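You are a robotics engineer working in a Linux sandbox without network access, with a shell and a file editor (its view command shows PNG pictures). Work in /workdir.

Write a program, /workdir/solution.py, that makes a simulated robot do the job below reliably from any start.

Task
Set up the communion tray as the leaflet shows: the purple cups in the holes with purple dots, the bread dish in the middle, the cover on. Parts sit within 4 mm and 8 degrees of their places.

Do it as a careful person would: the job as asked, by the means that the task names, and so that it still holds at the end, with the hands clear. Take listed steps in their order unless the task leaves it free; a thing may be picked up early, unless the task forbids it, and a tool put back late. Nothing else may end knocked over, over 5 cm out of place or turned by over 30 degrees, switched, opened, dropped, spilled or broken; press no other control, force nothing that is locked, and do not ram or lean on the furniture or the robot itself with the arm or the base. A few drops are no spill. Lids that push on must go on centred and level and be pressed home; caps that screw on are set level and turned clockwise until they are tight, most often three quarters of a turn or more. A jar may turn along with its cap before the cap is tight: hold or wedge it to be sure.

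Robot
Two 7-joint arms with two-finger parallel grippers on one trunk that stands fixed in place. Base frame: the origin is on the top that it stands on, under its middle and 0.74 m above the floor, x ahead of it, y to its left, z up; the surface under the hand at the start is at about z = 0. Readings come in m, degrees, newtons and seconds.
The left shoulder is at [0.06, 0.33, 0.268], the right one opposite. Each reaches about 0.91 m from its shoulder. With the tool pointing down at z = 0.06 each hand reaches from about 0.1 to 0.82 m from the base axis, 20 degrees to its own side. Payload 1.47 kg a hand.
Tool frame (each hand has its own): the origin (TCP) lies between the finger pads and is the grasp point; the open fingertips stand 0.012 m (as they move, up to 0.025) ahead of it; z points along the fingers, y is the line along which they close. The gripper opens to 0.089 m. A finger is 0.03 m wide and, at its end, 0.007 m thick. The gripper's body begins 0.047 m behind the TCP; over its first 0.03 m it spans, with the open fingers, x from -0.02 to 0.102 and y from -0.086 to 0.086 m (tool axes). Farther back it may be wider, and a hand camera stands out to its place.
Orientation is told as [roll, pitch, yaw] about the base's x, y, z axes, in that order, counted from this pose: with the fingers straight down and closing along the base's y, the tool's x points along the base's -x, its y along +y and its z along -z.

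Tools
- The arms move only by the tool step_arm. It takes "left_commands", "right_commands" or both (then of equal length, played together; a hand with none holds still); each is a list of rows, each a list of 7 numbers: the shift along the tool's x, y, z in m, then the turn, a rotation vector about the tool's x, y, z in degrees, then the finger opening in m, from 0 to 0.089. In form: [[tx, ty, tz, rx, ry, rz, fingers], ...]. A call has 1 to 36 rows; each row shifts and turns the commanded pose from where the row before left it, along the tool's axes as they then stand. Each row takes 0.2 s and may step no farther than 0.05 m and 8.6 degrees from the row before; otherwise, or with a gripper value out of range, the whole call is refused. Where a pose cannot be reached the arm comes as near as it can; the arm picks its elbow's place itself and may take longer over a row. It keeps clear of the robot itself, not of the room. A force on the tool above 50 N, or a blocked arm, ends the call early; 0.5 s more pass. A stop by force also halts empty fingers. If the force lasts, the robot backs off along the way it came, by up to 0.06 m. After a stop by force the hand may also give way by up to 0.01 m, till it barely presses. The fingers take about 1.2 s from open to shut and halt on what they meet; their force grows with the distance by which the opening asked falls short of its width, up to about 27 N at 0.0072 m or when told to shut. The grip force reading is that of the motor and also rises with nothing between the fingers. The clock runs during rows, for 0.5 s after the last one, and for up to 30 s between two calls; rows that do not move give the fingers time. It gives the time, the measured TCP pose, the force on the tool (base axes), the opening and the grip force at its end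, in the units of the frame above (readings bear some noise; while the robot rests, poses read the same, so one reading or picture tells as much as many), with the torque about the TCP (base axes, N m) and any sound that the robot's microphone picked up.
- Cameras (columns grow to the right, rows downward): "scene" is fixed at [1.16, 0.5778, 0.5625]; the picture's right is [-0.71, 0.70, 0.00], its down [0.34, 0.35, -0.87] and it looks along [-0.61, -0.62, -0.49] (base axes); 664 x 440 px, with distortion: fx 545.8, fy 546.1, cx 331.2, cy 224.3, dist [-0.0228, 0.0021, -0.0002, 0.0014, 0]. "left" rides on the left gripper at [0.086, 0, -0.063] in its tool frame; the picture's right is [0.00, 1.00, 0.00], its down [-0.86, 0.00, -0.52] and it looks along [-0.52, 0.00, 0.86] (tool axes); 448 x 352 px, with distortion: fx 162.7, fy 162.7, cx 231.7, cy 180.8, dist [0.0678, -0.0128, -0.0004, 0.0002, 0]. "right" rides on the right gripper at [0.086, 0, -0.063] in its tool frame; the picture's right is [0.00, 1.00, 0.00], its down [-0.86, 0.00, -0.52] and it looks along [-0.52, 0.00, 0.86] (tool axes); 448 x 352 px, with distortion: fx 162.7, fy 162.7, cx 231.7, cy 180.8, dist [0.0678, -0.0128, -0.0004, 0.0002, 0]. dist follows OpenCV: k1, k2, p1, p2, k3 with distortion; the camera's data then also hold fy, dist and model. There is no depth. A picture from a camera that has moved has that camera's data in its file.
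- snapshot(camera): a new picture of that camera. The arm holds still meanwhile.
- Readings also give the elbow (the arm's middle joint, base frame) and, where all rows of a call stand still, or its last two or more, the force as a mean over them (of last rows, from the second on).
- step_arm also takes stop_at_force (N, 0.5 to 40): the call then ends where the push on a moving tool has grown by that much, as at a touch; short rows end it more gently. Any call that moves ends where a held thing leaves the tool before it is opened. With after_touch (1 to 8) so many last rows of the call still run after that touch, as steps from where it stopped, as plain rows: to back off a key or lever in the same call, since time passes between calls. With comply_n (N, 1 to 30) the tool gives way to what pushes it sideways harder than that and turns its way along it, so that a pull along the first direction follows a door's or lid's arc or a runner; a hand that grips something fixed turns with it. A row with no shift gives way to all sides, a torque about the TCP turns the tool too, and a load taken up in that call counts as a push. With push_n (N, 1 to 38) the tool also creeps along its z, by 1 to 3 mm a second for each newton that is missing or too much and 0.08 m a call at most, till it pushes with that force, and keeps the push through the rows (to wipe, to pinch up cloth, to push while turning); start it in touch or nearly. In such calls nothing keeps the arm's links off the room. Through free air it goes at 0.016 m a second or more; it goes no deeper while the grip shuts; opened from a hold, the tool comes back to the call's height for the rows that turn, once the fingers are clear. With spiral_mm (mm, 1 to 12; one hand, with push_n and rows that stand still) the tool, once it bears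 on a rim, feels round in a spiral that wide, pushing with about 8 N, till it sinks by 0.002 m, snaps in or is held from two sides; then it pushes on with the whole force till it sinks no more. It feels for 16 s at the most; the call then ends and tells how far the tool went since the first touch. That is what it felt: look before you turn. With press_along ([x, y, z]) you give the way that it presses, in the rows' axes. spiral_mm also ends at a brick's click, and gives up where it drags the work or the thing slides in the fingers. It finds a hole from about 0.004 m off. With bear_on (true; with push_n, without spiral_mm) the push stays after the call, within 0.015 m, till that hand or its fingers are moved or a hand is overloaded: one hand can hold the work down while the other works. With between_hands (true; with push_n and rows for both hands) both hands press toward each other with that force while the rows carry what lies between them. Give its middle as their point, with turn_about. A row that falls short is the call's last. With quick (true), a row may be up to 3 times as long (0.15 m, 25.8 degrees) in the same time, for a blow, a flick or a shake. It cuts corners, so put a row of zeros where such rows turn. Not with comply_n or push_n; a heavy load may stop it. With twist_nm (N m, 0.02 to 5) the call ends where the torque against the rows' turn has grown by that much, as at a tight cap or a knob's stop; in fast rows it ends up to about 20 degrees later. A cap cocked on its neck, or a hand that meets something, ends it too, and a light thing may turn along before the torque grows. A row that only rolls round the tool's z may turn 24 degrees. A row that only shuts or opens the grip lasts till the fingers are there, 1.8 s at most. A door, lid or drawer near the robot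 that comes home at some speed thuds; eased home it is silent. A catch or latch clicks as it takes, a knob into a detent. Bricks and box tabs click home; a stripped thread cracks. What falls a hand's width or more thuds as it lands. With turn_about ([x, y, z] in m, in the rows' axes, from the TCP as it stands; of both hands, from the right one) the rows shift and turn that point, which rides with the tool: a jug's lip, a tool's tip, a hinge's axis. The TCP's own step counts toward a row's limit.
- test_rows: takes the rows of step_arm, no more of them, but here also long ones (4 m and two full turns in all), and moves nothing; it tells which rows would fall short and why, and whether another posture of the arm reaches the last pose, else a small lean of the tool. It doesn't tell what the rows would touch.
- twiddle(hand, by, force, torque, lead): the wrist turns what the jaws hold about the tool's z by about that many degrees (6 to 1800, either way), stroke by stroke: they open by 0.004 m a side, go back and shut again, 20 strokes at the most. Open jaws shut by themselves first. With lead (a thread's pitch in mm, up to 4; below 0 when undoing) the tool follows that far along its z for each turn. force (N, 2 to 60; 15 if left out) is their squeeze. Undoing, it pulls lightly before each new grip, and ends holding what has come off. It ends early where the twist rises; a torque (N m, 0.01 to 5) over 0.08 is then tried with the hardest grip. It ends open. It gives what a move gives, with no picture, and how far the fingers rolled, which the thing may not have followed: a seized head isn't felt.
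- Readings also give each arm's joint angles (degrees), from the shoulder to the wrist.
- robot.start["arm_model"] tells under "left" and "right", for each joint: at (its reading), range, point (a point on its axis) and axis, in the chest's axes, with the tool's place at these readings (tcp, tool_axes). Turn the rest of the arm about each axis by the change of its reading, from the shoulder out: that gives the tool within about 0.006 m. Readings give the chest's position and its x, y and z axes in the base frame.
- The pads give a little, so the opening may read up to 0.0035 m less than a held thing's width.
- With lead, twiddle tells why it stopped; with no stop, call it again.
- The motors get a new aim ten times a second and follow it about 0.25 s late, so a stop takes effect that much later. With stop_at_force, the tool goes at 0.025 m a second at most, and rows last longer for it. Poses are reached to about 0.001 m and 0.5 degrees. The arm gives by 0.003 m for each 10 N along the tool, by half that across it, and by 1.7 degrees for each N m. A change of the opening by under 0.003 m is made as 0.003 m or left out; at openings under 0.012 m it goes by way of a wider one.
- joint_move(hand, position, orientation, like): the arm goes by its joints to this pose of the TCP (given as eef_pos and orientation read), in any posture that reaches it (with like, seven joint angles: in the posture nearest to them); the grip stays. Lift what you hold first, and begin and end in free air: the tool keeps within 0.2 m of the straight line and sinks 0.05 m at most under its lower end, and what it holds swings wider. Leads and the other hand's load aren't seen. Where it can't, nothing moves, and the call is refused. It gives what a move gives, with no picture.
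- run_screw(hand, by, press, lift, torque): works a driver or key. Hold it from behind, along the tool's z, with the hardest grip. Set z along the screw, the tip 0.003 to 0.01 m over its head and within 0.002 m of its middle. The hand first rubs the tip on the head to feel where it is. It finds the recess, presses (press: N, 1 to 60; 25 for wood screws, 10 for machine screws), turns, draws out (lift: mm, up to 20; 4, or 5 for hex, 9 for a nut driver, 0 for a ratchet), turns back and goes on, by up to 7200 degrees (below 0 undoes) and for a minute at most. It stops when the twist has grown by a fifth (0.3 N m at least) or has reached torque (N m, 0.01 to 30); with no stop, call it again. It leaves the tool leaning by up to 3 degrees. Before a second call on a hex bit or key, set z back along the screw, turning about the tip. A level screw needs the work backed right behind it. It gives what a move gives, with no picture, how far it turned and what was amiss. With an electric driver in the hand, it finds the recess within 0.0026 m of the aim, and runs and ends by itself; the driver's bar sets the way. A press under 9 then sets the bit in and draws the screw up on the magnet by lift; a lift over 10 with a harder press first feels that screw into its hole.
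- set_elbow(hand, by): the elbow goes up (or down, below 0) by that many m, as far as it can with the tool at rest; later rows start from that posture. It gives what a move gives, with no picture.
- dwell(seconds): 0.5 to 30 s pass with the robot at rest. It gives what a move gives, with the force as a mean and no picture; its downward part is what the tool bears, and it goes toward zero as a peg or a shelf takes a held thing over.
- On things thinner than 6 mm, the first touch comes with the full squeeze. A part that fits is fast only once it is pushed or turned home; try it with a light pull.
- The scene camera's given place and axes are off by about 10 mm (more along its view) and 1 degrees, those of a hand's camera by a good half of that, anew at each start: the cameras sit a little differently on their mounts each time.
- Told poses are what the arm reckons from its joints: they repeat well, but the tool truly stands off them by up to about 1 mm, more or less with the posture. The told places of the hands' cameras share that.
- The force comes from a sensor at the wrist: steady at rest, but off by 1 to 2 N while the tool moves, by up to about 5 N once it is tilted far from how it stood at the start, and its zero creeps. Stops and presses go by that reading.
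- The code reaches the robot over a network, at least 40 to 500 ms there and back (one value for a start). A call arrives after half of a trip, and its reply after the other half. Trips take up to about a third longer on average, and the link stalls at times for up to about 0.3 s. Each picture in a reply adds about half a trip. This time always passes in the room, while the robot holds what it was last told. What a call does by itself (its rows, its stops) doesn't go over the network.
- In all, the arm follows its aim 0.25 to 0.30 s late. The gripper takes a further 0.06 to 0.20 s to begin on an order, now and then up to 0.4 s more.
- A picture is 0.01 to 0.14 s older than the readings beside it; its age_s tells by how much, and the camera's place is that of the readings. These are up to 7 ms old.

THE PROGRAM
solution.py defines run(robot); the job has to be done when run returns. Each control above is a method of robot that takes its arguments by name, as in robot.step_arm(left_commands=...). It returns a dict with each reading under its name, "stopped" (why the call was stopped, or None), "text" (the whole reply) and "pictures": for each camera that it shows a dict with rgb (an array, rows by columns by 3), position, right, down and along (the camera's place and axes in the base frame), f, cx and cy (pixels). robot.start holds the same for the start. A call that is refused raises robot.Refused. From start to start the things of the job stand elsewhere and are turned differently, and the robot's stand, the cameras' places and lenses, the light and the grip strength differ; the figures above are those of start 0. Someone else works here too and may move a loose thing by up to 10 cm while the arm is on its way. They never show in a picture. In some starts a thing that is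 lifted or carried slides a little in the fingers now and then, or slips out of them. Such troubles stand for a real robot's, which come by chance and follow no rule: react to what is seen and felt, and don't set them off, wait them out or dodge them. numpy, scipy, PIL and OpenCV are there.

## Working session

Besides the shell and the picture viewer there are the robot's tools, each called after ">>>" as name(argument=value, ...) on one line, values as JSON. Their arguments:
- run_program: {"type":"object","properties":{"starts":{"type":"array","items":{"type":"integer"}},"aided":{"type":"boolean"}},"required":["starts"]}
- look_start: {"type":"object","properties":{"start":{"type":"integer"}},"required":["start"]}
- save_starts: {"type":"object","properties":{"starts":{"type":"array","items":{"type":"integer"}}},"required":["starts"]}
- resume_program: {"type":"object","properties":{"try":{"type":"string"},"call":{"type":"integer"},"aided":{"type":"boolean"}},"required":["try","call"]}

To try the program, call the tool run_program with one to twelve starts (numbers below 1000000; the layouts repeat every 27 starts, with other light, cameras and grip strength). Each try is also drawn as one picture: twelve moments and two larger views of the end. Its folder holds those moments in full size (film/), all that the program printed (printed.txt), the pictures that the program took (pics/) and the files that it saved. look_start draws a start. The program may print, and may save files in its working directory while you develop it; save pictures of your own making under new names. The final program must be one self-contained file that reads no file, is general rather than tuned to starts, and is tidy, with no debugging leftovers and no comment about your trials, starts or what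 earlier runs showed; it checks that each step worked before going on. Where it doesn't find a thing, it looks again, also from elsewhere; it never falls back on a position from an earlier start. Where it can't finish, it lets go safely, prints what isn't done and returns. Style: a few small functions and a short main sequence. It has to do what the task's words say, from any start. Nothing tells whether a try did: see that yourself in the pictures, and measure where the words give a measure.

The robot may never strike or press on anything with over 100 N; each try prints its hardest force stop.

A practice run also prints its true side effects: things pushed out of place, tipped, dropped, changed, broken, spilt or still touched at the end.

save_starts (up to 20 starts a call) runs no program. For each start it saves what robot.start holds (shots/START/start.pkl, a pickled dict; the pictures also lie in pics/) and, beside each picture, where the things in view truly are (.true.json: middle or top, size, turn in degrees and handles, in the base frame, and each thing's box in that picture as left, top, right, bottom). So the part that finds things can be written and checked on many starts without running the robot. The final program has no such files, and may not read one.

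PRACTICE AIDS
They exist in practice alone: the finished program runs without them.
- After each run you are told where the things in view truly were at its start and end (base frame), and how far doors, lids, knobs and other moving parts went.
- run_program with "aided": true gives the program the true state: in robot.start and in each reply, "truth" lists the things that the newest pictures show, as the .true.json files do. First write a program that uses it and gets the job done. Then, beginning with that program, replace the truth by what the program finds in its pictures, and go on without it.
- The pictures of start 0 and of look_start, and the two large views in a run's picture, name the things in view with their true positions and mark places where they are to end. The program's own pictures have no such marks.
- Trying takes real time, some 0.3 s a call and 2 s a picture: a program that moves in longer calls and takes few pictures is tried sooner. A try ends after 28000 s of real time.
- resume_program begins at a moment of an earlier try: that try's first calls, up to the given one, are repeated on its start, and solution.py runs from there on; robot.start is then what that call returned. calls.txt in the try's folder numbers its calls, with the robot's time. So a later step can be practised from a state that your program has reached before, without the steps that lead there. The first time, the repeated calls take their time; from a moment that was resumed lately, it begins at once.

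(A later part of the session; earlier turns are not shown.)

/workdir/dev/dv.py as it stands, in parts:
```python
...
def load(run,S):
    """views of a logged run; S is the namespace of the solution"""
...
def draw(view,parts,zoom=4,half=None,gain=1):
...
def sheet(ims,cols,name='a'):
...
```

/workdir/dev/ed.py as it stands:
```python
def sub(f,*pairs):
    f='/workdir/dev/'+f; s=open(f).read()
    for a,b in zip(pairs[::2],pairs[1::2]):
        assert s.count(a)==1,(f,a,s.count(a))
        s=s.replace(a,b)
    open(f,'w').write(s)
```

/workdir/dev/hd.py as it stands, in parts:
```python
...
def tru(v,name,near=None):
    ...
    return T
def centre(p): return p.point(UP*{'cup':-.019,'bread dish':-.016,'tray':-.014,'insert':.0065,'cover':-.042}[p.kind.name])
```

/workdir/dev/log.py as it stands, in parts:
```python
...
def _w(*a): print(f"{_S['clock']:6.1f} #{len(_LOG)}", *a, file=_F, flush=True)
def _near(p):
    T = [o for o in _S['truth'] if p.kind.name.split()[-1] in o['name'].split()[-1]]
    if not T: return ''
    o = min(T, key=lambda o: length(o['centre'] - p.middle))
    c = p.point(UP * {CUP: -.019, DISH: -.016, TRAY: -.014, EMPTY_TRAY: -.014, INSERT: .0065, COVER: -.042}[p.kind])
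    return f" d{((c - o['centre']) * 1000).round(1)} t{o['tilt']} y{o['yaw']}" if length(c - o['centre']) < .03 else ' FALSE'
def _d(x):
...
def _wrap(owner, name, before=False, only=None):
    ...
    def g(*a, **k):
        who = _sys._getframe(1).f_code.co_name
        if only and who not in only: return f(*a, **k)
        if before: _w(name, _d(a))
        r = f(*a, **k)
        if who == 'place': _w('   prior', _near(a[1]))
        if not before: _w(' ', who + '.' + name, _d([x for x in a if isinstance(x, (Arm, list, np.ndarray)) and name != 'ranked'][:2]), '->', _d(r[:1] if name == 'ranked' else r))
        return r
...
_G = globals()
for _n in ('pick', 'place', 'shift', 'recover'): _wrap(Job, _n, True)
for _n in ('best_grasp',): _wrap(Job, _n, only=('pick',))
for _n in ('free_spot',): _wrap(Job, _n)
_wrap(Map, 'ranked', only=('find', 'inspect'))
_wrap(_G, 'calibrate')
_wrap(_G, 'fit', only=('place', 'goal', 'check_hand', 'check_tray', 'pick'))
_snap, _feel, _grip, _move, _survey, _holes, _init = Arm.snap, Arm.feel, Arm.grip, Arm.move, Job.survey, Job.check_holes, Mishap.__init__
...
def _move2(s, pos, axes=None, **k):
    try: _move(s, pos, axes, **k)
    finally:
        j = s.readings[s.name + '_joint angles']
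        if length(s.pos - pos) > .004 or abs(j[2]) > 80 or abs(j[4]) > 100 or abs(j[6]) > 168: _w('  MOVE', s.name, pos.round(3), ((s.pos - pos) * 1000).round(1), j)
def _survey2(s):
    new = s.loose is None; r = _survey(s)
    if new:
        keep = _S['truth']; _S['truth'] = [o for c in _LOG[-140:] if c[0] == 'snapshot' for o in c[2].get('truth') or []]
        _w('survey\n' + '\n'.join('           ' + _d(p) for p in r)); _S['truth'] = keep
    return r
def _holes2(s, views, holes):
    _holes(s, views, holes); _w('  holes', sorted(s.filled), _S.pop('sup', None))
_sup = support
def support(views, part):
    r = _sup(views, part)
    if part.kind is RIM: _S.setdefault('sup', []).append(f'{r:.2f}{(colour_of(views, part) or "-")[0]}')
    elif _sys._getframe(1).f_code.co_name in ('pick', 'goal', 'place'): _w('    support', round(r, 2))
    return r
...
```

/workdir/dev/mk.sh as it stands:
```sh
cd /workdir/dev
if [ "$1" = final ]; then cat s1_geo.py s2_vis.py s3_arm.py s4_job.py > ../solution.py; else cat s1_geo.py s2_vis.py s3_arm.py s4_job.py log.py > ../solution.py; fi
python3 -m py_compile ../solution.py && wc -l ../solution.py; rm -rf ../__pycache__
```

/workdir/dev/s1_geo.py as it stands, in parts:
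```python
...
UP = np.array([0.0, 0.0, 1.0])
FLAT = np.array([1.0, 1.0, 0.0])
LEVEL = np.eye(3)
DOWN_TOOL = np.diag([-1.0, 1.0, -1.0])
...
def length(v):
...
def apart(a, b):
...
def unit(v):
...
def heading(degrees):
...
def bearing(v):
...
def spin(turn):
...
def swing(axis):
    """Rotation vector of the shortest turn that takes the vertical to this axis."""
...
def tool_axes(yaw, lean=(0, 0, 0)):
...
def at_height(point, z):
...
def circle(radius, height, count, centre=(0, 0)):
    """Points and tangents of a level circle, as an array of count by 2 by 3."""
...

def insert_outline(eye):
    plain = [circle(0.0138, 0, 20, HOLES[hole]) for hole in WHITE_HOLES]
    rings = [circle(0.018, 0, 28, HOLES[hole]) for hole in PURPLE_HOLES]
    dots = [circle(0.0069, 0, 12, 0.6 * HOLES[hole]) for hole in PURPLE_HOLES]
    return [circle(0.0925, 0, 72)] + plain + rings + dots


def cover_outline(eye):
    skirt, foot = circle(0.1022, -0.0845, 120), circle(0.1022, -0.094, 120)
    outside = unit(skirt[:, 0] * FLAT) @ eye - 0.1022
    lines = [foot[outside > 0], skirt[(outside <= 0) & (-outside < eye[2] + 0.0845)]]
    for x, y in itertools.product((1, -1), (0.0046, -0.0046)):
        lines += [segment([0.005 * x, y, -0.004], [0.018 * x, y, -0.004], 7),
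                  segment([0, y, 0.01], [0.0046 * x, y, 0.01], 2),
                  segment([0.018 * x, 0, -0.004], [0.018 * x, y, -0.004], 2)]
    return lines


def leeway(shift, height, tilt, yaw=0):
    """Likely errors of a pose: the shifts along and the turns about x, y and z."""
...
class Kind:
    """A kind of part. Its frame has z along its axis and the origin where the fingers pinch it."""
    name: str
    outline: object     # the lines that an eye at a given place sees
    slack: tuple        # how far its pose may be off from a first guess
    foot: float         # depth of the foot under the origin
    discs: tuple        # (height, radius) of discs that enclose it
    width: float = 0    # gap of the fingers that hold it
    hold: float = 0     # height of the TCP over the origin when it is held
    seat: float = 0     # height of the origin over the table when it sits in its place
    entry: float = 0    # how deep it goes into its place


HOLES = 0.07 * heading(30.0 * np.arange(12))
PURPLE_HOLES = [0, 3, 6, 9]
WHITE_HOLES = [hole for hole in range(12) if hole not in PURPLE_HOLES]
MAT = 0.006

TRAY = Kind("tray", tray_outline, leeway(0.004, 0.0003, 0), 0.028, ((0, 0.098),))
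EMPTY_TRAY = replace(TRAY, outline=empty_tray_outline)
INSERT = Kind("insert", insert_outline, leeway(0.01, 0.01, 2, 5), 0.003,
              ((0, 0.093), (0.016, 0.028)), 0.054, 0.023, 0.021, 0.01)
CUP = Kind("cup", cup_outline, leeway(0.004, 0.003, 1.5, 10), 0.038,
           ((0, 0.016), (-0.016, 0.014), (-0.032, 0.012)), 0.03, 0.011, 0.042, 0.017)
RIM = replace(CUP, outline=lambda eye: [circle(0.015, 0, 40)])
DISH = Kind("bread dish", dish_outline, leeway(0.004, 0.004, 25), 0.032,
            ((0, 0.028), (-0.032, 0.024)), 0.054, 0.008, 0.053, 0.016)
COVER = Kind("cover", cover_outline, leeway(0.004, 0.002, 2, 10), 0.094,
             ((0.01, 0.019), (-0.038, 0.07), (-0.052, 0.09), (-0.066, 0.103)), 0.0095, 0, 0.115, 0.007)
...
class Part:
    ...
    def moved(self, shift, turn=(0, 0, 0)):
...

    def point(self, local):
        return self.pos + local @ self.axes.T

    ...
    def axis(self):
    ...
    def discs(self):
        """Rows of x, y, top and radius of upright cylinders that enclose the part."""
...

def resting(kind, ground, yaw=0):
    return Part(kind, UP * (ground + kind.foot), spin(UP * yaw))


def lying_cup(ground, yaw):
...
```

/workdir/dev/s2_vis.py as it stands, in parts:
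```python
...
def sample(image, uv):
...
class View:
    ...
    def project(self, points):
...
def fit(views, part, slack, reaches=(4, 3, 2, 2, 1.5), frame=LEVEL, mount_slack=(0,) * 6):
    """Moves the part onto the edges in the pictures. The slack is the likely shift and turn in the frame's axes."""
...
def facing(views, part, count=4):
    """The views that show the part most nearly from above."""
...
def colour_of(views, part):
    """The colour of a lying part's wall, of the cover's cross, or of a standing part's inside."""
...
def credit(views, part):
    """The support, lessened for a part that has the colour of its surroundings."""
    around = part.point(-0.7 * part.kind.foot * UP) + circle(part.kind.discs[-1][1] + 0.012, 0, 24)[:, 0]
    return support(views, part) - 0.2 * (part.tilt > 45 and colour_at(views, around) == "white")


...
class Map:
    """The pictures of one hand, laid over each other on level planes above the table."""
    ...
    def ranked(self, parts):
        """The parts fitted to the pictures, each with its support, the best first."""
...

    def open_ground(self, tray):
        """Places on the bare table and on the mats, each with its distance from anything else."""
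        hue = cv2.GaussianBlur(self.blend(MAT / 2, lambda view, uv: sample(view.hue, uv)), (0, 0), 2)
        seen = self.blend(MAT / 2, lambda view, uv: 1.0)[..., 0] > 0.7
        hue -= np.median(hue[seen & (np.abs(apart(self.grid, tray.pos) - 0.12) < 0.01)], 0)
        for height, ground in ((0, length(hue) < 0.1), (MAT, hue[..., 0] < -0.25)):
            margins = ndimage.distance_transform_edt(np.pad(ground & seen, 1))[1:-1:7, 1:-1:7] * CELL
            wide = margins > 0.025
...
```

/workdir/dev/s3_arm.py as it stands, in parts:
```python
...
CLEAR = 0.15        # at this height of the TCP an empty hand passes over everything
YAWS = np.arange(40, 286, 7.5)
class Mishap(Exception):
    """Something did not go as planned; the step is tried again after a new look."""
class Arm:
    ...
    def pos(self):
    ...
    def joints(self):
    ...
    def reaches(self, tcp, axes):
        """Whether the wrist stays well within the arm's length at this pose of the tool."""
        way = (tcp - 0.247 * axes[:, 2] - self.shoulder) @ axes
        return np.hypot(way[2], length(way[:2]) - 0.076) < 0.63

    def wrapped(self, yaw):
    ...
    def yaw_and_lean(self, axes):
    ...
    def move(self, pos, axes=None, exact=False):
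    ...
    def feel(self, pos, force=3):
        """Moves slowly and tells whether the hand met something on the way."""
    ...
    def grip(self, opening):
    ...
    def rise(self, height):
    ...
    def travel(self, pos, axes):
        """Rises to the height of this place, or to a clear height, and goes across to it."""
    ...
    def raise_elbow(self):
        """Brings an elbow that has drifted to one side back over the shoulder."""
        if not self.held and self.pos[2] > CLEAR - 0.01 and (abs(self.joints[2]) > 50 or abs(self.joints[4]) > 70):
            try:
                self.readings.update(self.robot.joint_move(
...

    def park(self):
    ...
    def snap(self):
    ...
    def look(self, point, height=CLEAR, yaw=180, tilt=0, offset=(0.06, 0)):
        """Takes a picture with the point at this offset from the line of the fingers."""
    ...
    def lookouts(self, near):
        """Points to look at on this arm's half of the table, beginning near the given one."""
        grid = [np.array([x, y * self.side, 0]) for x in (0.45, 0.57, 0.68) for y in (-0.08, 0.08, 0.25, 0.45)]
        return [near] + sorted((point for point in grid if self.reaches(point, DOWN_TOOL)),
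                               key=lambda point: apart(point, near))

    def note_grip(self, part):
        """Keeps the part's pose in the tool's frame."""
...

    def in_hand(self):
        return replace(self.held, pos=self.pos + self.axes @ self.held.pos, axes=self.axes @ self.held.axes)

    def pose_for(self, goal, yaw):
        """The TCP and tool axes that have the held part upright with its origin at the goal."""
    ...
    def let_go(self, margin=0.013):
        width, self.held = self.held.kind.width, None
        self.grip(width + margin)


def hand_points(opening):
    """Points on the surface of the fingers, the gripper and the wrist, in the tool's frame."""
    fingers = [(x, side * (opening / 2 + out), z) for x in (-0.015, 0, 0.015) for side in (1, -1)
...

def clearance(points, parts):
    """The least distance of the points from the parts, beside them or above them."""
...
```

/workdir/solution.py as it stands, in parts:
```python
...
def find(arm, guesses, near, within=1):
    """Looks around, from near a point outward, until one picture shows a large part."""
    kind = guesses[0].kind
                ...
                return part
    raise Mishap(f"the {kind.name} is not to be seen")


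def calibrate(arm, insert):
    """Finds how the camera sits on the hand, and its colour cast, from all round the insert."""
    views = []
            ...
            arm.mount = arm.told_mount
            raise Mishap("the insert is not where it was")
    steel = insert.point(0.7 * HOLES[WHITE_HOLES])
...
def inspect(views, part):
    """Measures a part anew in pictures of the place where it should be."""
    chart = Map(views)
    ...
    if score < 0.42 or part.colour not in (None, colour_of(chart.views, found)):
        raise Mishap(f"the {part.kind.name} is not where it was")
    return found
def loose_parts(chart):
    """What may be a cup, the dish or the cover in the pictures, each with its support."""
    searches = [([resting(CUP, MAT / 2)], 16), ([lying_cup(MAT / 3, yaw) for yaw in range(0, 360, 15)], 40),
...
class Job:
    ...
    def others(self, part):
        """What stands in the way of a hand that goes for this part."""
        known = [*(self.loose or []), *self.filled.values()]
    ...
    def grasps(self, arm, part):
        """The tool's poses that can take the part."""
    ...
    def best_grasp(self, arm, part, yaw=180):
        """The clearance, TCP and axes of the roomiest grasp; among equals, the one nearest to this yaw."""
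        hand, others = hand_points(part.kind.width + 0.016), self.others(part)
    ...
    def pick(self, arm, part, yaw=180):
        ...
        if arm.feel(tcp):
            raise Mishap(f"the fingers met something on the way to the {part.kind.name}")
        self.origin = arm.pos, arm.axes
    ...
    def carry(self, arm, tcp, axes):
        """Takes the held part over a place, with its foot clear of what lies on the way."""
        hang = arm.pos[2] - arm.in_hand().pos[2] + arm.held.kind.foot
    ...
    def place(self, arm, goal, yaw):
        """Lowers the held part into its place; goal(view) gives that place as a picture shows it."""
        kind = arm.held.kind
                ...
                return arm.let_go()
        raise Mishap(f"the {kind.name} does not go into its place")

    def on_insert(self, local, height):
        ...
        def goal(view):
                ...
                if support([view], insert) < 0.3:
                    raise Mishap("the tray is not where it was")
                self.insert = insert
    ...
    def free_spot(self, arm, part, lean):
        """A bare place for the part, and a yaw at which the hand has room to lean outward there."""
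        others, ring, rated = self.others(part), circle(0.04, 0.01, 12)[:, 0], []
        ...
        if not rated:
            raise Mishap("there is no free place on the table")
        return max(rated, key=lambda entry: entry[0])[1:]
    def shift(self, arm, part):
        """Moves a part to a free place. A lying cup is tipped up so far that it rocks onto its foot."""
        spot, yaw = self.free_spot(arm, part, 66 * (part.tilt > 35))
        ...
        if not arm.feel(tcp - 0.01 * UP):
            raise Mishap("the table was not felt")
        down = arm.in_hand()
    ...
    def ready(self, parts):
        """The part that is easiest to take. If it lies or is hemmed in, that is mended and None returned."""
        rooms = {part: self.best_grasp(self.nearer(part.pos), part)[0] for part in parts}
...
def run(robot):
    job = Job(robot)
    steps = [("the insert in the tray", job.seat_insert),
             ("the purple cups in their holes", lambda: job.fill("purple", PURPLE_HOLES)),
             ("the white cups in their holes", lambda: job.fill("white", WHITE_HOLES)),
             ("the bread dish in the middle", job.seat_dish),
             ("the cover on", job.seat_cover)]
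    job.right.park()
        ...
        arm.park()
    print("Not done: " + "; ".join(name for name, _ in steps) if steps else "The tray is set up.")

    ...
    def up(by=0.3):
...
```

```bash
cd /workdir/dev; cp s4_job.py old_s4.py; python3 - <<'E'
from ed import sub
sub('s1_geo.py',
'''def insert_outline(eye):
    plain = [circle(0.0138, 0, 20, HOLES[hole]) for hole in WHITE_HOLES]
    rings = [circle(0.018, 0, 28, HOLES[hole]) for hole in PURPLE_HOLES]
    dots = [circle(0.0069, 0, 12, 0.6 * HOLES[hole]) for hole in PURPLE_HOLES]
    return [circle(0.0925, 0, 72)] + plain + rings + dots
''','''def insert_outline(eye, filled=()):
    holes = [circle(0.015, 0.021, 24, HOLES[hole]) if hole in filled else
             circle(0.018, 0, 28, HOLES[hole]) if hole in PURPLE_HOLES else
             circle(0.0138, 0, 20, HOLES[hole]) for hole in range(12)]
    return [circle(0.0925, 0, 72)] + holes + [circle(0.0069, 0, 12, 0.6 * HOLES[hole]) for hole in PURPLE_HOLES]
''',
'''    entry: float = 0    # how deep it goes into its place


HOLES = 0.07 * heading(30.0 * np.arange(12))
''','''    entry: float = 0    # how deep it goes into its place

    @property
    def radius(self):
        return max(radius for _, radius in self.discs)


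HOLES = np.vstack([0.07 * heading(30.0 * np.arange(12)), 0 * UP])
MIDDLE = 12
''',
'''RIM = replace(CUP, outline=lambda eye: [circle(0.015, 0, 40)])
''','',
'''    def point(self, local):''','''    def rocked(self, shift):
        """The part tipped about its foot, so that its origin shifts that far."""
        return self.moved(shift, swing(shift + self.kind.foot * UP))

    def drawn_as(self, outline):
        return replace(self, kind=replace(self.kind, outline=outline))

    def point(self, local):''')
sub('s2_vis.py',
'''    def open_ground(self, tray):''','''    def polished(self, part):
        """The best fit, with its support, from poses close to that of the part."""
        shifts = [0 * UP, *heading(np.arange(0, 360, 60))]
        starts = [part.rocked(0.004 * shift) if part.kind in (COVER, DISH) else part.moved(0.003 * shift)
                  for shift in shifts]
        turns = range(0, 180, 20) if part.kind is COVER else [0]
        return self.ranked([start.moved(0, turn * start.axis) for start in starts for turn in turns])[0]

    def open_ground(self, tray):''',
'circle(part.kind.discs[-1][1] + 0.012, 0, 24)','circle(part.kind.radius + 0.012, 0, 24)')
sub('s3_arm.py',
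'''        """Whether the wrist stays well within the arm's length at this pose of the tool."""
        way = (tcp - 0.247 * axes[:, 2] - self.shoulder) @ axes
        return np.hypot(way[2], length(way[:2]) - 0.076) < 0.63
''','''        """Whether this pose is well within reach. The right upper arm must also stay above the leaflet."""
        way = (tcp - 0.247 * axes[:, 2] - self.shoulder) @ axes
        wrist = axes @ (way - 0.076 * unit(way * FLAT))
        bend = np.degrees(np.arccos(np.clip((length(wrist) ** 2 - 0.041) / (0.595 * length(wrist)), -1, 1)))
        return length(wrist) < 0.63 and (self.side > 0 or length(swing(wrist)) - bend < 54)
''',
'''        if not self.held and self.pos[2] > CLEAR - 0.01 and (abs(self.joints[2]) > 50 or abs(self.joints[4]) > 70):
''','''        drifted = abs(self.joints[2]) > np.clip(55 - self.joints[1], 15, 50) or abs(self.joints[4]) > 70
        if drifted and not self.held and self.pos[2] > CLEAR - 0.01:
''',
'''        """Points to look at on this arm's half of the table, beginning near the given one."""
        grid = [np.array([x, y * self.side, 0]) for x in (0.45, 0.57, 0.68) for y in (-0.08, 0.08, 0.25, 0.45)]
        return [near] + sorted((point for point in grid if self.reaches(point, DOWN_TOOL)),
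                               key=lambda point: apart(point, near))
''','''        """Points to look at on this arm's half of the table, beginning near the given one."""
        grid = [np.array([x, y * self.side, 0]) for x in (0.45, 0.57, 0.68) for y in (-0.08, 0.08, 0.25, 0.45)]
        return sorted((point for point in [near, *grid] if self.reaches(at_height(point, CLEAR), DOWN_TOOL)),
                      key=lambda point: apart(point, near))
''',
'''        self.grip(width + margin)
''','''        self.grip(width + margin)

    def withdraw(self):
        self.rise(max(CLEAR, self.pos[2] + 0.06))
''')
E
cat > s4_job.py <<'E'


# ---------------------------------------------------------------- finding things

STOCK = {(CUP, "purple"): 4, (CUP, "white"): 8, (DISH, "gold"): 1, (COVER, "gold"): 1}
GUESSES = {INSERT: [resting(INSERT, ground, yaw)
                    for ground in np.arange(-0.012, 0.04, 0.01) for yaw in range(0, 90, 6)],
           COVER: [resting(COVER, ground, colour="gold") for ground in (MAT, 0.021, 0.035)],
           TRAY: [resting(TRAY, 0)],
           EMPTY_TRAY: [resting(EMPTY_TRAY, 0)]}


def find(arm, kind, near, within=1):
    """Looks around, from near a point outward, until one picture shows a large part."""
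    for point in arm.lookouts(near):
        chart = Map([arm.look(point, 0.2, offset=(0.02, 0))])
        for _, guess in chart.ranked(chart.spot(GUESSES[kind], 3)):
            score, part = chart.polished(guess)
            if score > 0.55 and apart(part.pos, near) < within and part.colour in (None, colour_of(chart.views, part)):
                return part


def needed(found, name):
    if not found:
        raise Mishap(f"the {name} is not to be seen")
    return found


def calibrate(arm, insert):
    """Finds how the camera sits on the hand, and its colour cast, from all round the insert."""
    views = []
    for yaw, tilt, aside in ((180, 0, 0), (180, 0, 0.11), (200, 10, -0.07), (240, 0, 0), (190, 20, 0.06),
                             (150, -15, 0), (100, 20, 0), (55, 0, 0), (120, 0, 0.06)):
        views.append(arm.look(insert.pos, 0.145, yaw, tilt, (0.03, aside * arm.side)))
        insert = fit(views, insert, leeway(0.02, 0.02, 2, 5), (9, 7, 5, 4, 3, 2, 2), mount_slack=[0.01] * 3 + [1] * 3)
        if support(views[-1:], insert) < 0.5:
            arm.mount = arm.told_mount
            raise Mishap("the insert is not where it was")
    steel = insert.point(0.7 * HOLES[WHITE_HOLES])
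    arm.grey = np.median(np.vstack([sample(view.hue, view.project(steel)) for view in views]), 0)
    arm.calibrated = True
    return insert


def two_views(arm, part):
    ahead = 0.06 if part.kind in (CUP, DISH) else 0.035
    height = max(CLEAR + 0.01, part.pos[2] + 0.06)
    return [arm.look(part.middle, height, offset=(ahead, side)) for side in (-0.04, 0.04)]


def inspect(views, part):
    """Measures a part anew in pictures of the place where it should be."""
    chart = Map(views)
    nearby = [guess for guess in chart.spot([part.moved(-part.pos * FLAT)], 12) if apart(guess.pos, part.pos) < 0.025]
    score, found = chart.polished(chart.ranked([part] + nearby)[0][1])
    if score < 0.42 or part.colour not in (None, colour_of(views, found)):
        raise Mishap(f"the {part.kind.name} is not where it was")
    return found


def loose_parts(chart, ground):
    """What may be a cup, the dish or the cover in the pictures, each with its support."""
    searches = [([resting(CUP, ground)], 16), ([lying_cup(ground, yaw) for yaw in range(0, 360, 15)], 40),
                ([resting(DISH, ground)], 4), ([resting(COVER, ground)], 3)]
    for guesses, count in searches:
        for score, part in chart.ranked(chart.spot(guesses, count)):
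            if part.kind in (DISH, COVER) and score > 0.25:
                score, part = chart.polished(part)
            part.colour = colour_of(facing(chart.views, part), part)
            if score > 0.36 and (part.kind, part.colour) in STOCK:
                yield score, part


def overlap(one, other):
    large = max(one.kind, other.kind, key=lambda kind: kind.radius)
    return apart(one.middle, other.middle) < large.radius + 0.008 * (large is not COVER)


def likeliest(found, known, shunned):
    """The best supported finds that overlap nothing, as many of each sort as there are besides the known parts."""
    chosen = []
    for _, part in sorted(found, key=lambda pair: (pair[1].kind is CUP, -pair[0])):
        alike = sum((other.kind, other.colour) == (part.kind, part.colour) for other in known + chosen)
        if alike < STOCK[part.kind, part.colour] and not any(overlap(part, other) for other in shunned + chosen):
            chosen.append(part)
    return chosen


# ---------------------------------------------------------------- the job

STEPS = {"the insert in the tray": [INSERT],
         "the purple cups in their holes": PURPLE_HOLES,
         "the white cups in their holes": WHITE_HOLES,
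         "the bread dish in the middle": [MIDDLE],
         "the cover on": [COVER]}
SWEEP = [(0.46, 0.1), (0.6, 0.08), (0.7, 0.13), (0.72, 0.3), (0.59, 0.27), (0.46, 0.3),
         (0.46, 0.48), (0.59, 0.46), (0.71, 0.46)]
AHEAD = np.array([0.5, 0, 0])


class Job:
    def __init__(self, robot):
        readings = dict(robot.start)
        self.left, self.right = self.arms = [Arm(robot, readings, name) for name in ("left", "right")]
        self.tray = self.insert = None
        self.loose = None       # the parts that are not yet in their places; None while they are not known
        self.seated = {}        # the parts that were seen in their places
        self.homes = {}         # for each kind the tool's pose at which such a part was last taken from the table
        self.leads = {INSERT: (self.right, AHEAD - [0, 0.3, 0]), COVER: (self.left, AHEAD + [0, 0.3, 0])}
        self.charts, self.surveys = {}, 0

    def other(self, arm):
        return self.left if arm is self.right else self.right

    def use(self, arm):
        self.other(arm).park()
        return arm

    def nearer(self, point):
        return self.left if point[1] > 0 else self.right

    def on_tray(self, part):
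        return self.tray is not None and apart(part.middle, self.tray.pos) < 0.09 + part.kind.radius

    def seat(self, hole):
        """The part that belongs into this hole, as it sits there."""
        kind = DISH if hole == MIDDLE else CUP
        colour = "gold" if hole == MIDDLE else "purple" if hole in PURPLE_HOLES else "white"
        return Part(kind, at_height(self.insert.point(HOLES[hole]), kind.seat), LEVEL, colour)

    # ------------------------------------------------------------ looking

    def check_holes(self, views, holes):
        for hole in holes:
            seat = self.seat(hole)
            slanted = [view for view in views if apart(view.eye, seat.pos) > 0.04]
            rim = seat.drawn_as(lambda eye: [circle(0.495 * seat.kind.width, 0, 40)])
            rim = fit(slanted, rim, leeway(0.0015, 0.001, 0), (2, 1.5))
            colour = colour_of(slanted, rim) or "white"
            self.seated.pop(hole, None)
            if support(slanted, rim) > 0.38 and colour == seat.colour:
                self.seated[hole] = seat

    def laden_insert(self):
        return self.insert.drawn_as(lambda eye: insert_outline(eye, self.seated))

    def check_tray(self, arm):
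        """Measures the tray and the insert in it and sees which holes hold their parts."""
        tray = needed(find(arm, TRAY, self.tray.pos, 0.13), "tray")
        views = [arm.look(tray.pos, CLEAR + 0.01, yaw, offset=(0.02, 0)) for yaw in (180, 250, 110)]
        insert = self.laden_insert().moved((tray.pos - self.insert.pos) * FLAT)
        fits = [fit(views, insert.moved(0, turn * UP), leeway(0.002, 0, 0, 3)) for turn in range(-45, 45, 5)]
        self.insert = max(fits, key=lambda part: support(views, part))
        self.tray = fit(views, tray.moved((self.insert.pos - tray.pos) * FLAT), leeway(0.002, 0, 0), (2, 1.5))
        self.check_holes(views, range(len(HOLES)))
        return views

    def survey(self):
        """Searches the table for the loose parts, each time from somewhat different places."""
        shift, found = 0.03 * heading(137.0 * self.surveys) * (self.surveys > 0), []
        self.surveys += 1
        for arm in (self.right, self.left):
            self.use(arm)
            if not arm.calibrated:
                calibrate(arm, needed(find(arm, INSERT, self.insert.pos), "insert"))
            self.charts[arm] = Map([arm.look(np.array([x, y * arm.side, 0]) + shift, 0.18) for x, y in SWEEP])
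            found += loose_parts(self.charts[arm], MAT / 2)
        self.check_tray(self.left)
        self.loose = likeliest(found, self.filled(), [self.tray])
        self.leads.update({COVER: (self.nearer(part.pos), part.pos) for part in self.loose if part.kind is COVER})

    def filled(self):
        return [part for part in self.seated.values() if part.kind in (CUP, DISH)]

    def sight(self, kind):
        """Finds the insert or the cover, and the hand for it. The search begins where it was last."""
        first, near = self.leads[kind]
        for arm in (first, self.other(first)):
            part = find(self.use(arm), kind, near)
            if part:
                self.leads[kind] = arm, part.pos
                return arm, inspect(two_views(arm, part), part) if arm.calibrated else calibrate(arm, part)
        raise Mishap(f"the {kind.name} is not to be seen")

    # ------------------------------------------------------------ handling

    def others(self, part):
        """What stands in the way of a hand that goes for this part."""
        known = (self.loose or []) + self.filled() + [self.tray] * (not self.on_tray(part))
        return [other for other in known if other.kind is not part.kind or apart(other.middle, part.middle) > 0.015]

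    def best_grasp(self, arm, part, yaw=180):
        """The clearance, TCP and axes of the roomiest grasp; among equals, the one nearest to this yaw."""
        hand, others = hand_points(part.kind.width + 0.016), self.others(part)
        rated = [(clearance(tcp + hand @ axes.T, others), tcp, axes) for tcp, axes in grasps(arm, part)]
        return max(rated, key=lambda grasp: min(grasp[0], 0.012)
                   - 1e-5 * abs(arm.yaw_and_lean(grasp[2])[0] - arm.wrapped(yaw)))

    def pick(self, arm, part, yaw=180):
        self.loose = self.loose and [other for other in self.loose if other is not part]
        views = two_views(arm, part)
        part = inspect(views, part)
        _, tcp, axes = self.best_grasp(arm, part, yaw)
        hover = axes[:, 2] * (0.04 if part.kind is COVER else 0.029)
        arm.opening = part.kind.width + 0.016
        arm.travel(at_height(tcp, max(CLEAR, tcp[2] + 0.05)), axes)
        arm.move(tcp - hover, axes)
        view = arm.snap()
        seen = fit([*views, view], part, part.kind.slack, (5, 4, 3, 2, 1.5))
        if support([view], seen) < 0.3 or support(views, seen) < 0.3:
            raise Mishap(f"the {part.kind.name} is not where it was")
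        tcp = tcp + seen.pos - part.pos
        arm.move(tcp - hover, axes)
        if arm.feel(tcp):
            raise Mishap(f"the fingers met something on the way to the {part.kind.name}")
        if part.kind in (CUP, DISH) or part.kind not in self.homes or not self.on_tray(part):
            self.homes[part.kind] = arm.pos, arm.axes
        arm.close_on(seen)

    def carry(self, arm, tcp, axes):
        """Takes the held part over a place, with its foot clear of what lies on the way."""
        hang = arm.pos[2] - arm.in_hand().pos[2] + arm.held.kind.foot
        way = np.linspace(arm.pos, tcp, 30)
        tops = [top for other in (self.loose or []) + self.filled() for x, y, top, radius in other.discs
                if apart(way, np.array([x, y, 0])).min() < radius + max(0.06, arm.held.kind.radius)]
        arm.travel(at_height(tcp, max([0.05, *tops]) + 0.012 + hang), axes)

    def place(self, arm, goal, yaw):
        """Lowers the held part into its place; goal(view) gives that place as a picture shows it."""
        kind = arm.held.kind
        self.carry(arm, *arm.pose_for(goal(None), yaw))
        for nudge in ((0, 0), (0.002, 0), (-0.002, 0), (0, 0.002), (0, -0.002)):
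            tcp, axes = arm.pose_for(goal(None), yaw)
            arm.move(tcp + UP * (0.048 if kind is CUP else kind.entry + 0.018), axes)
            view = arm.check_grip()
            tcp, axes = arm.pose_for(goal(view), yaw)
            tcp += axes[:, :2] @ nudge
            arm.move(tcp + UP * (kind.entry + 0.012), axes, exact=True)
            arm.move(tcp + UP * (kind.entry + 0.005), axes)
            if arm.feel(tcp - 0.008 * UP) and arm.pos[2] - tcp[2] < 0.55 * kind.entry:
                arm.let_go()
                return arm.withdraw()
        raise Mishap(f"the {kind.name} does not go into its place")

    def put_back(self, arm):
        tcp, axes = self.homes[arm.held.kind]
        self.carry(arm, tcp, axes)
        arm.move(tcp + 0.015 * UP, axes)
        arm.feel(tcp - 0.008 * UP)
        arm.let_go()
        arm.withdraw()

    def free_spot(self, arm, part, lean):
        """A bare place for the part, and a yaw at which the hand has room to lean outward there."""
        others, ring, rated = self.others(part) + [self.tray], circle(0.04, 0.01, 12)[:, 0], []
        centre = AHEAD + [0, 0.33 * arm.side, 0]
        ground = [(spot, margin) for spot, margin in self.charts[arm].open_ground(self.tray)
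                  if spot[0] > 0.42 and arm.side * spot[1] > 0.15]
        for yaw in arm.side * np.array([55, 70, 85, 100]):
            axes = tool_axes(yaw) @ spin([0, lean, 0])
            hand = np.vstack([hand_points(0.06) @ axes.T + 0.043 * UP, ring])
            rated += [(min(margin, 0.045) + 2 * min(clearance(spot + hand, others), 0.02) - 0.04 * apart(spot, centre),
                       spot, yaw) for spot, margin in ground if arm.reaches(spot + [0.03, 0, 0], axes)]
        return max(needed(rated, "free place"), key=lambda entry: entry[0])[1:]

    def shift(self, arm, part):
        """Moves a part to a free place. A lying cup is tipped up so far that it rocks onto its foot."""
        spot, yaw = self.free_spot(arm, part, 66 * (part.tilt > 35))
        self.pick(arm, part)
        slope = np.degrees(np.arctan2(arm.held.axis[0], -arm.held.axis[2]))
        lean = min(slope - 18, 66) if 35 < slope < 94 else 0
        axes = tool_axes(yaw) @ spin([0, lean, 0]) if abs(slope) > 35 else arm.pose_for(spot, yaw)[1]
        down = replace(part, pos=axes @ arm.held.pos, axes=axes @ arm.held.axes)
        rims = [circle(part.kind.radius, 0, 24), circle(part.kind.discs[-1][1], -part.kind.foot, 24)]
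        tcp = spot - down.middle * FLAT - down.point(np.vstack(rims)[:, 0])[:, 2].min() * UP
        self.carry(arm, tcp, tool_axes(yaw))
        arm.move(arm.pos, axes)
        arm.move(tcp + 0.012 * UP, axes, exact=True)
        if not arm.feel(tcp - 0.01 * UP):
            raise Mishap("the table was not felt")
        down = arm.in_hand()
        arm.let_go(0.025)
        arm.move(arm.pos - 0.04 * axes[:, 2] + 0.025 * UP)
        arm.travel(at_height(arm.pos, CLEAR), tool_axes(yaw))
        if down.tilt < 35:
            down = replace(part, pos=at_height(down.point(-part.kind.foot * UP), spot[2] + part.kind.foot), axes=LEVEL)
        self.loose.append(down)

    def ready(self, parts):
        """The part that is easiest to take. If it lies or is hemmed in, that is mended and None returned."""
        rooms = {part: self.best_grasp(self.nearer(part.pos), part)[0] for part in parts}
        part = max(parts, key=lambda part: (rooms[part] > 0.001, part.tilt < 35, round(min(rooms[part], 0.01), 3),
                                            self.nearer(part.pos).pos[2] < 0.25, -apart(part.pos, self.tray.pos)))
        arm = self.use(self.nearer(part.pos))
        neighbours = [other for other in self.loose if other is not part and other.kind is not COVER
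                      and apart(other.middle, part.middle) < 0.07]
        if rooms[part] < 0.001 and neighbours:
            self.shift(arm, min(neighbours, key=lambda other: apart(other.middle, part.middle)))
        elif part.tilt > 35:
            self.shift(arm, part)
        else:
            return part

    # ------------------------------------------------------------ the steps

    def follow(self, hole, view):
        """The place of the part in this hole, corrected by a picture if there is one."""
        if view:
            insert = fit([view], self.laden_insert(), leeway(0.002, 0, 0, 1), (3, 2, 1.5))
            if support([view], insert) < 0.3:
                raise Mishap("the tray is not where it was")
            self.insert = insert
        return self.seat(hole).pos

    def fill(self, holes):
        """Takes one step toward filling these holes, which are for parts of one sort."""
        sort = self.seat(holes[0])
        parts = [part for part in self.loose if part.kind is sort.kind and part.colour == sort.colour]
        part = self.ready(needed(parts, f"next {sort.colour} {sort.kind.name}"))
        if part:
            arm = self.nearer(part.pos)
            hole = max(holes, key=lambda hole: arm.side * self.seat(hole).pos[1])
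            across = bearing(self.insert.axes @ HOLES[hole]) + 90
            yaw = arm.side * (85 + (arm.side * across - 85) % 180)
            self.pick(arm, part, yaw)
            self.place(arm, lambda view: self.follow(hole, view), yaw)
            self.check_holes([arm.snap()], [hole])
            if hole not in self.seated:
                raise Mishap(f"the {part.kind.name} does not sit in its place")

    def sits(self, part):
        """Whether the insert or the cover sits centred, level and square on the tray."""
        period, yaw = (90, 0) if part.kind is INSERT else (180, 90)
        askew = (bearing(part.axes[:, 0]) - yaw + period / 2) % period - period / 2
        return (apart(part.point(-part.kind.foot * UP), self.tray.pos) < 0.004 and part.tilt < 2.5
                and abs(part.pos[2] - part.kind.seat) < 0.004 and abs(askew) < 6)

    def set_on_tray(self, kind):
        """Takes one step toward having the insert or the cover in its place."""
        arm, part = self.sight(kind)
        if not self.on_tray(part):
            if kind is INSERT:
                tray = needed(find(arm, EMPTY_TRAY, AHEAD), "tray")
                self.tray = inspect(two_views(arm, tray), tray)
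            else:
                self.check_tray(arm)
                if len(self.filled()) < len(HOLES):
                    raise Mishap("a part has left its place")
            self.pick(arm, part)
            self.place(arm, lambda view: at_height(self.tray.pos, kind.seat), 180 if kind is INSERT else 90 * arm.side)
            self.leads[kind] = arm, self.tray.pos
        elif self.sits(part):
            self.seated[kind] = part
            self.insert = self.insert or Part(INSERT, at_height(part.pos, kind.seat), spin(bearing(part.axes[:, 0]) * UP))
        else:
            print(f"The {kind.name} does not sit right and is taken off again.")
            self.pick(arm, part)
            self.put_back(arm)

    def open_steps(self):
        """The steps that are not done, each with its empty places."""
        steps = {name: [place for place in places if place not in self.seated] for name, places in STEPS.items()}
        return {name: places for name, places in steps.items() if places}

    def advance(self):
        places = next(iter(self.open_steps().values()))
        if places[0] in (INSERT, COVER):
            self.set_on_tray(places[0])
        elif self.loose is None:
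            self.survey()
        else:
            self.fill(places)

    def recover(self):
        """Puts back what a hand still holds, lifts the hands and forgets where the loose parts are."""
        for arm in self.arms:
            if arm.held:
                self.put_back(arm)
            arm.rise(0.2)
        self.loose = None

    def finish(self):
        for arm in self.arms:
            arm.park()


def attempt(action):
    """Does the action and tells whether it went as planned."""
    try:
        action()
        return True
    except Mishap as mishap:
        print(f"Not as planned: {mishap}.")
        return False


def run(robot):
    job = Job(robot)
    attempt(job.right.park)
    progress = patience = 0
    while job.open_steps() and patience < 14:
        if not attempt(job.advance) and not any(attempt(job.recover) for _ in range(3)):
            break
        patience = 0 if len(job.seated) > progress else patience + 1
        progress = max(progress, len(job.seated))
    attempt(job.finish)
    print("Not done: " + "; ".join(job.open_steps()) if job.open_steps() else "The tray is set up.")
E
python3 - <<'E'
from ed import sub
sub('s1_geo.py','''def resting(kind, ground, yaw=0):
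    return Part(kind, UP * (ground + kind.foot), spin(UP * yaw))''','''def resting(kind, ground, yaw=0, colour=None):
    return Part(kind, UP * (ground + kind.foot), spin(UP * yaw), colour)''')
sub('s3_arm.py','''    def in_hand(self):''','''    def close_on(self, part):
        self.note_grip(part)
        self.held.pos[1] = 0
        self.grip(max(part.kind.width - 0.006, 0))
        if self.gap > part.kind.width + 0.005:
            raise Mishap(f"the {part.kind.name} sits askew between the fingers")

    def check_grip(self):
        """Takes a picture and measures in it how the part lies between the fingers."""
        view = self.snap()
        self.note_grip(fit([view], self.in_hand(), (0.002, 0.0005, 0.003, 0.5, 5, 1), (5, 4, 3, 2, 2, 1.5), self.axes))
        return view

    def in_hand(self):''',
'''def clearance(points, parts):''','''def grasps(arm, part):
    """The tool's poses that can take the part. For a far part the hand leans toward the shoulder."""
    leans = np.outer(range(0, 31, 3), np.cross(unit((part.pos - arm.shoulder) * FLAT), UP))
    stretch = next((lean for lean in leans if arm.reaches(part.pos + 0.01 * UP, tool_axes(0, lean))), leans[-1])
    if part.tilt > 35:
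        yaws = arm.wrapped(bearing(part.axis) + np.array([180, 0]))
        tcp = part.pos + 0.0125 * UP - 0.003 * part.axis * FLAT
        return [(tcp, tool_axes(yaw, stretch)) for yaw in yaws if YAWS[0] <= arm.side * yaw <= YAWS[-1]][:1]
    yaws = [yaw for yaw in arm.side * YAWS if abs(heading(yaw) @ stretch) < 6.5]
    if part.kind in (INSERT, COVER):
        yaws = arm.wrapped(bearing(part.axes[:, 0]) + np.arange(0, 360, 90 if part.kind is INSERT else 180))
    lean = stretch + swing(part.axis) * (part.tilt > 7)
    return [(part.point(part.kind.hold * UP), tool_axes(yaw, lean))
            for yaw in yaws if YAWS[0] <= arm.side * yaw <= YAWS[-1]]


def clearance(points, parts):''')
sub('log.py',
"{CUP: -.019, DISH: -.016, TRAY: -.014, EMPTY_TRAY: -.014, INSERT: .0065, COVER: -.042}[p.kind]","{'cup':-.019,'bread dish':-.016,'tray':-.014,'insert':.0065,'cover':-.042}[p.kind.name]",
"if who == 'place': _w('   prior'","if who == 'check_grip': _w('   prior'",
"_wrap(Map, 'ranked', only=('find', 'inspect'))","_wrap(Map, 'polished', only=('find', 'inspect'))\n_wrap(Job, 'sits')",
"only=('place', 'goal', 'check_hand', 'check_tray', 'pick')","only=('check_grip', 'follow', 'pick')",
"('pick', 'place', 'shift', 'recover')","('pick', 'place', 'shift', 'recover', 'put_back')",
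"""    new = s.loose is None; r = _survey(s)
    if new:
""","""    _survey(s); r = s.loose
    if True:
""",
"_w('  holes', sorted(s.filled), _S.pop('sup', None))","_w('  holes', len(s.filled()), _S.pop('sup', None), *([_d(s.insert), _d(s.tray)] if len(holes) > 1 else []))",
"if part.kind is RIM:","if _sys._getframe(1).f_code.co_name == 'check_holes':",
"('pick', 'goal', 'place')","('pick', 'follow')",
"abs(j[6]) > 168:","abs(j[6]) > 168 or (s.side < 0 and j[1] > 47):")
E
sh mk.sh; awk 'length>120{print FILENAME": "FNR}' s?_*.py
cd ..; cat > dev/u19.py <<'E'
exec(open('/workdir/dev/hd.py').read())
import re,time
for run in ('011_start4','012_start13','013_start1','013_start2','013_start3','013_start5','013_start7','013_start9'):
    V,arms,T=load(run,globals())
    txt=open(f'/workdir/runs/{run}/log.txt').read()
    m=re.search(r'#(\d+) pick .*cover',txt)
    if not m: continue
    c=int(m[1]); vs=[v for v in V if v.call>c][:2]
    o=tru(vs[0],'cover'); p=resting(COVER,MAT,o['yaw']+40,'gold').moved(np.array(o['centre'])*FLAT+[.002,.002,0])
    t=time.time(); q=inspect(vs,p)
    ch=Map(vs[:1]); s1,q1=ch.polished(ch.ranked(ch.spot(GUESSES[COVER],3))[0][1])
    print(run,((centre(q)-o['centre'])*1000).round(1),round(q.tilt,1),o['tilt'],'yaw',round((bearing(q.axes[:,0])-o['yaw']+90)%180-90,1),round(support(vs,q),2),'| single',round(s1,2),colour_of(vs[:1],q1),((centre(q1)-o['centre'])*1000).round(1),round(time.time()-t,1))
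E
python3 dev/u19.py
```

```text
1145 ../solution.py
s4_job.py: 354
011_start4 [-0.6  0.2  1.2] 1.3 0 yaw 1.0 0.7 | single 0.74 gold [-1.  -0.2  0.8] 1.5
012_start13 [1.1 0.2 2.5] 1.5 0 yaw -0.5 0.61 | single 0.69 gold [1.5 0.8 1.5] 1.6
013_start1 [0.2 0.2 1.9] 2.1 3 yaw -3.6 0.66 | single 0.69 gold [ 5.5 -0.6 -0.1] 1.5
013_start2 [-0.1 -0.5  1.3] 0.8 0 yaw 0.5 0.73 | single 0.75 gold [-0.3 -1.1  0.8] 1.6
013_start3 [-0.1  0.4  1.1] 1.3 0 yaw -0.2 0.74 | single 0.75 gold [-0.5  0.2  0.8] 1.5
013_start5 [-0.5 -0.7  1. ] 0.9 0 yaw -1.2 0.69 | single 0.82 gold [  72.2 -247.     0.3] 1.4
013_start7 [-0.4  0.1  2. ] 1.2 0 yaw 1.4 0.75 | single 0.77 gold [-0.4 -0.6  1.9] 1.4
013_start9 [-0.4  0.9  1.4] 1.4 0 yaw -0.9 0.74 | single 0.75 gold [-1.   0.9  0.9] 1.4
```

```bash
cd /workdir/dev; python3 - <<'E'
from ed import sub
sub('s1_geo.py','''def cover_outline(eye):
    skirt, foot = circle(0.1022, -0.0845, 120), circle(0.1022, -0.094, 120)
    outside = unit(skirt[:, 0] * FLAT) @ eye - 0.1022
    lines = [foot[outside > 0], skirt[(outside <= 0) & (-outside < eye[2] + 0.0845)]]
    for x, y''','''def cover_outline(eye):
    skirt, foot = circle(0.1022, -0.0845, 120), circle(0.1022, -0.094, 120)
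    outside = unit(skirt[:, 0] * FLAT) @ eye - 0.1022
    return [foot[outside > 0], skirt[(outside <= 0) & (-outside < eye[2] + 0.0845)]] + cross_outline(eye)


def cross_outline(eye):
    lines = []
    for x, y''')
sub('s2_vis.py','''    """The support, lessened for a part that has the colour of its surroundings."""
''','''    """The support, lessened for a cover without its cross and for a cup in the colour of its surroundings."""
    if part.kind is COVER:
        return np.sqrt(np.prod([max(support(views, piece), 0) for piece in (part, part.drawn_as(cross_outline))]))
''')
sub('s4_job.py','''            if part.kind in (DISH, COVER) and score > 0.25:
''','''            if part.kind in (DISH, COVER) and support(facing(chart.views, part), part) > 0.25:
''',
'''            self.insert = self.insert or Part(INSERT, at_height(part.pos, kind.seat), spin(bearing(part.axes[:, 0]) * UP))
''','''            if kind is INSERT:
                self.insert = resting(INSERT, kind.seat - kind.foot, bearing(part.axes[:, 0])).moved(part.pos * FLAT)
''')
E
cd ..; cat > dev/u19.py <<'E'
exec(open('/workdir/dev/hd.py').read())
import re,time
for run in ('011_start4','012_start13','013_start1','013_start2','013_start3','013_start5','013_start7','013_start9'):
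    V,arms,T=load(run,globals())
    txt=open(f'/workdir/runs/{run}/log.txt').read()
    m=re.search(r'#(\d+) pick .*cover',txt)
    if not m: continue
    c=int(m[1]); vs=[v for v in V if v.call>c][:2]
    o=tru(vs[0],'cover'); p=resting(COVER,MAT,o['yaw']+40,'gold').moved(np.array(o['centre'])*FLAT+[.002,.002,0])
    t=time.time(); q=inspect(vs,p)
    print(run,((centre(q)-o['centre'])*1000).round(1),round(q.tilt,1),o['tilt'],'yaw',round((bearing(q.axes[:,0])-o['yaw']+90)%180-90,1),round(credit(vs,q),2),end=' | ')
    for w in (vs[:1],[v for v in V if v.call<c and abs(v.tcp[2]-.2)<.01][-1:], V[-2:]):
        ch=Map(w); R=[ch.polished(g) for _,g in ch.ranked(ch.spot(GUESSES[COVER],3))]
        o=tru(w[0],'cover')
        print([(float(round(s,2)),(colour_of(w,g) or '-')[0],'T' if o and length(centre(g)-o['centre'])<.015 else 'F') for s,g in R],end=' | ')
    print()
E
python3 dev/u19.py
```

```text
011_start4 [-0.6  0.   1.1] 1.3 0 yaw -0.3 0.65 | [(0.34, '-', 'F'), (0.33, 'g', 'F'), (0.7, 'g', 'T')] | [(0.57, 'w', 'F'), (0.39, 'w', 'F'), (0.0, 'g', 'T')] | [(0.2, 'w', 'F'), (0.65, 'g', 'T'), (0.27, 'w', 'F')] | 
012_start13 [1.1 0.2 2.5] 1.5 0 yaw -0.5 0.58 | [(0.64, 'g', 'T'), (0.39, 'g', 'F'), (0.25, 'w', 'F')] | [(0.3, 'w', 'F'), (0.5, 'g', 'F'), (0.28, 'p', 'F')] | [(0.24, 'w', 'F'), (0.24, 'w', 'F'), (0.62, 'g', 'T')] | 
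013_start1 [0.2 0.2 1.9] 2.1 3 yaw -3.6 0.62 | [(0.33, 'g', 'F'), (0.3, '-', 'F'), (0.52, 'g', 'T')] | [(0.43, 'g', 'F'), (0.47, 'g', 'F'), (0.27, '-', 'F')] | [(0.2, 'w', 'F'), (0.63, 'g', 'T'), (0.23, 'w', 'F')] | 
013_start2 [-0.1 -0.5  1.3] 0.8 0 yaw 0.5 0.68 | [(0.41, '-', 'F'), (0.68, 'g', 'T'), (0.31, 'g', 'F')] | [(0.42, 'w', 'F'), (0.4, 'w', 'F'), (0.5, 'g', 'F')] | [(0.69, 'g', 'T'), (0.25, 'w', 'F'), (0.26, '-', 'F')] | 
013_start3 [-0.1  0.4  1.1] 1.3 0 yaw -0.2 0.7 | [(0.24, '-', 'F'), (0.69, 'g', 'T'), (0.26, 'g', 'F')] | [(0.39, 'g', 'F'), (0.53, 'g', 'F'), (0.43, 'w', 'F')] | [(0.76, 'g', 'T'), (0.21, 'w', 'F'), (0.28, 'w', 'F')] | Traceback (most recent call last):
  File "/workdir/dev/u19.py", line 10, in <module>
    t=time.time(); q=inspect(vs,p)
                     ~~~~~~~^^^^^^
  File "<string>", line 710, in inspect
Mishap: the cover is not where it was
```

```bash
cd /workdir; cat > dev/u20.py <<'E'
exec(open('/workdir/dev/hd.py').read())
import re,time
ims=[]
for run in ('012_start13','013_start1','013_start5','013_start9'):
    V,arms,T=load(run,globals())
    txt=open(f'/workdir/runs/{run}/log.txt').read()
    c=int(re.search(r'#(\d+) pick .*cover',txt)[1]); vs=[v for v in V if v.call>c][:2]
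    o=tru(vs[0],'cover'); p=resting(COVER,MAT,o['yaw'],'gold').moved(np.array(o['centre'])*FLAT)
    s,q=Map(vs).polished(p); print(s,support(vs,q),support(vs,q.drawn_as(cross_outline)),colour_of(vs,q))
    for v in vs: ims.append(draw(v,[q],4,45))
sheet(ims,4)
E
python3 dev/u20.py
```

```text
0.5870570665172562 0.6138439366542635 0.5614391195688493 gold
0.6231312900158471 0.6621595768260206 0.586403365874501 gold
0.6503612473668233 0.6912050807539367 0.6119309071269747 gold
0.6889479155524783 0.739528425083032 0.6418268916313967 gold
```

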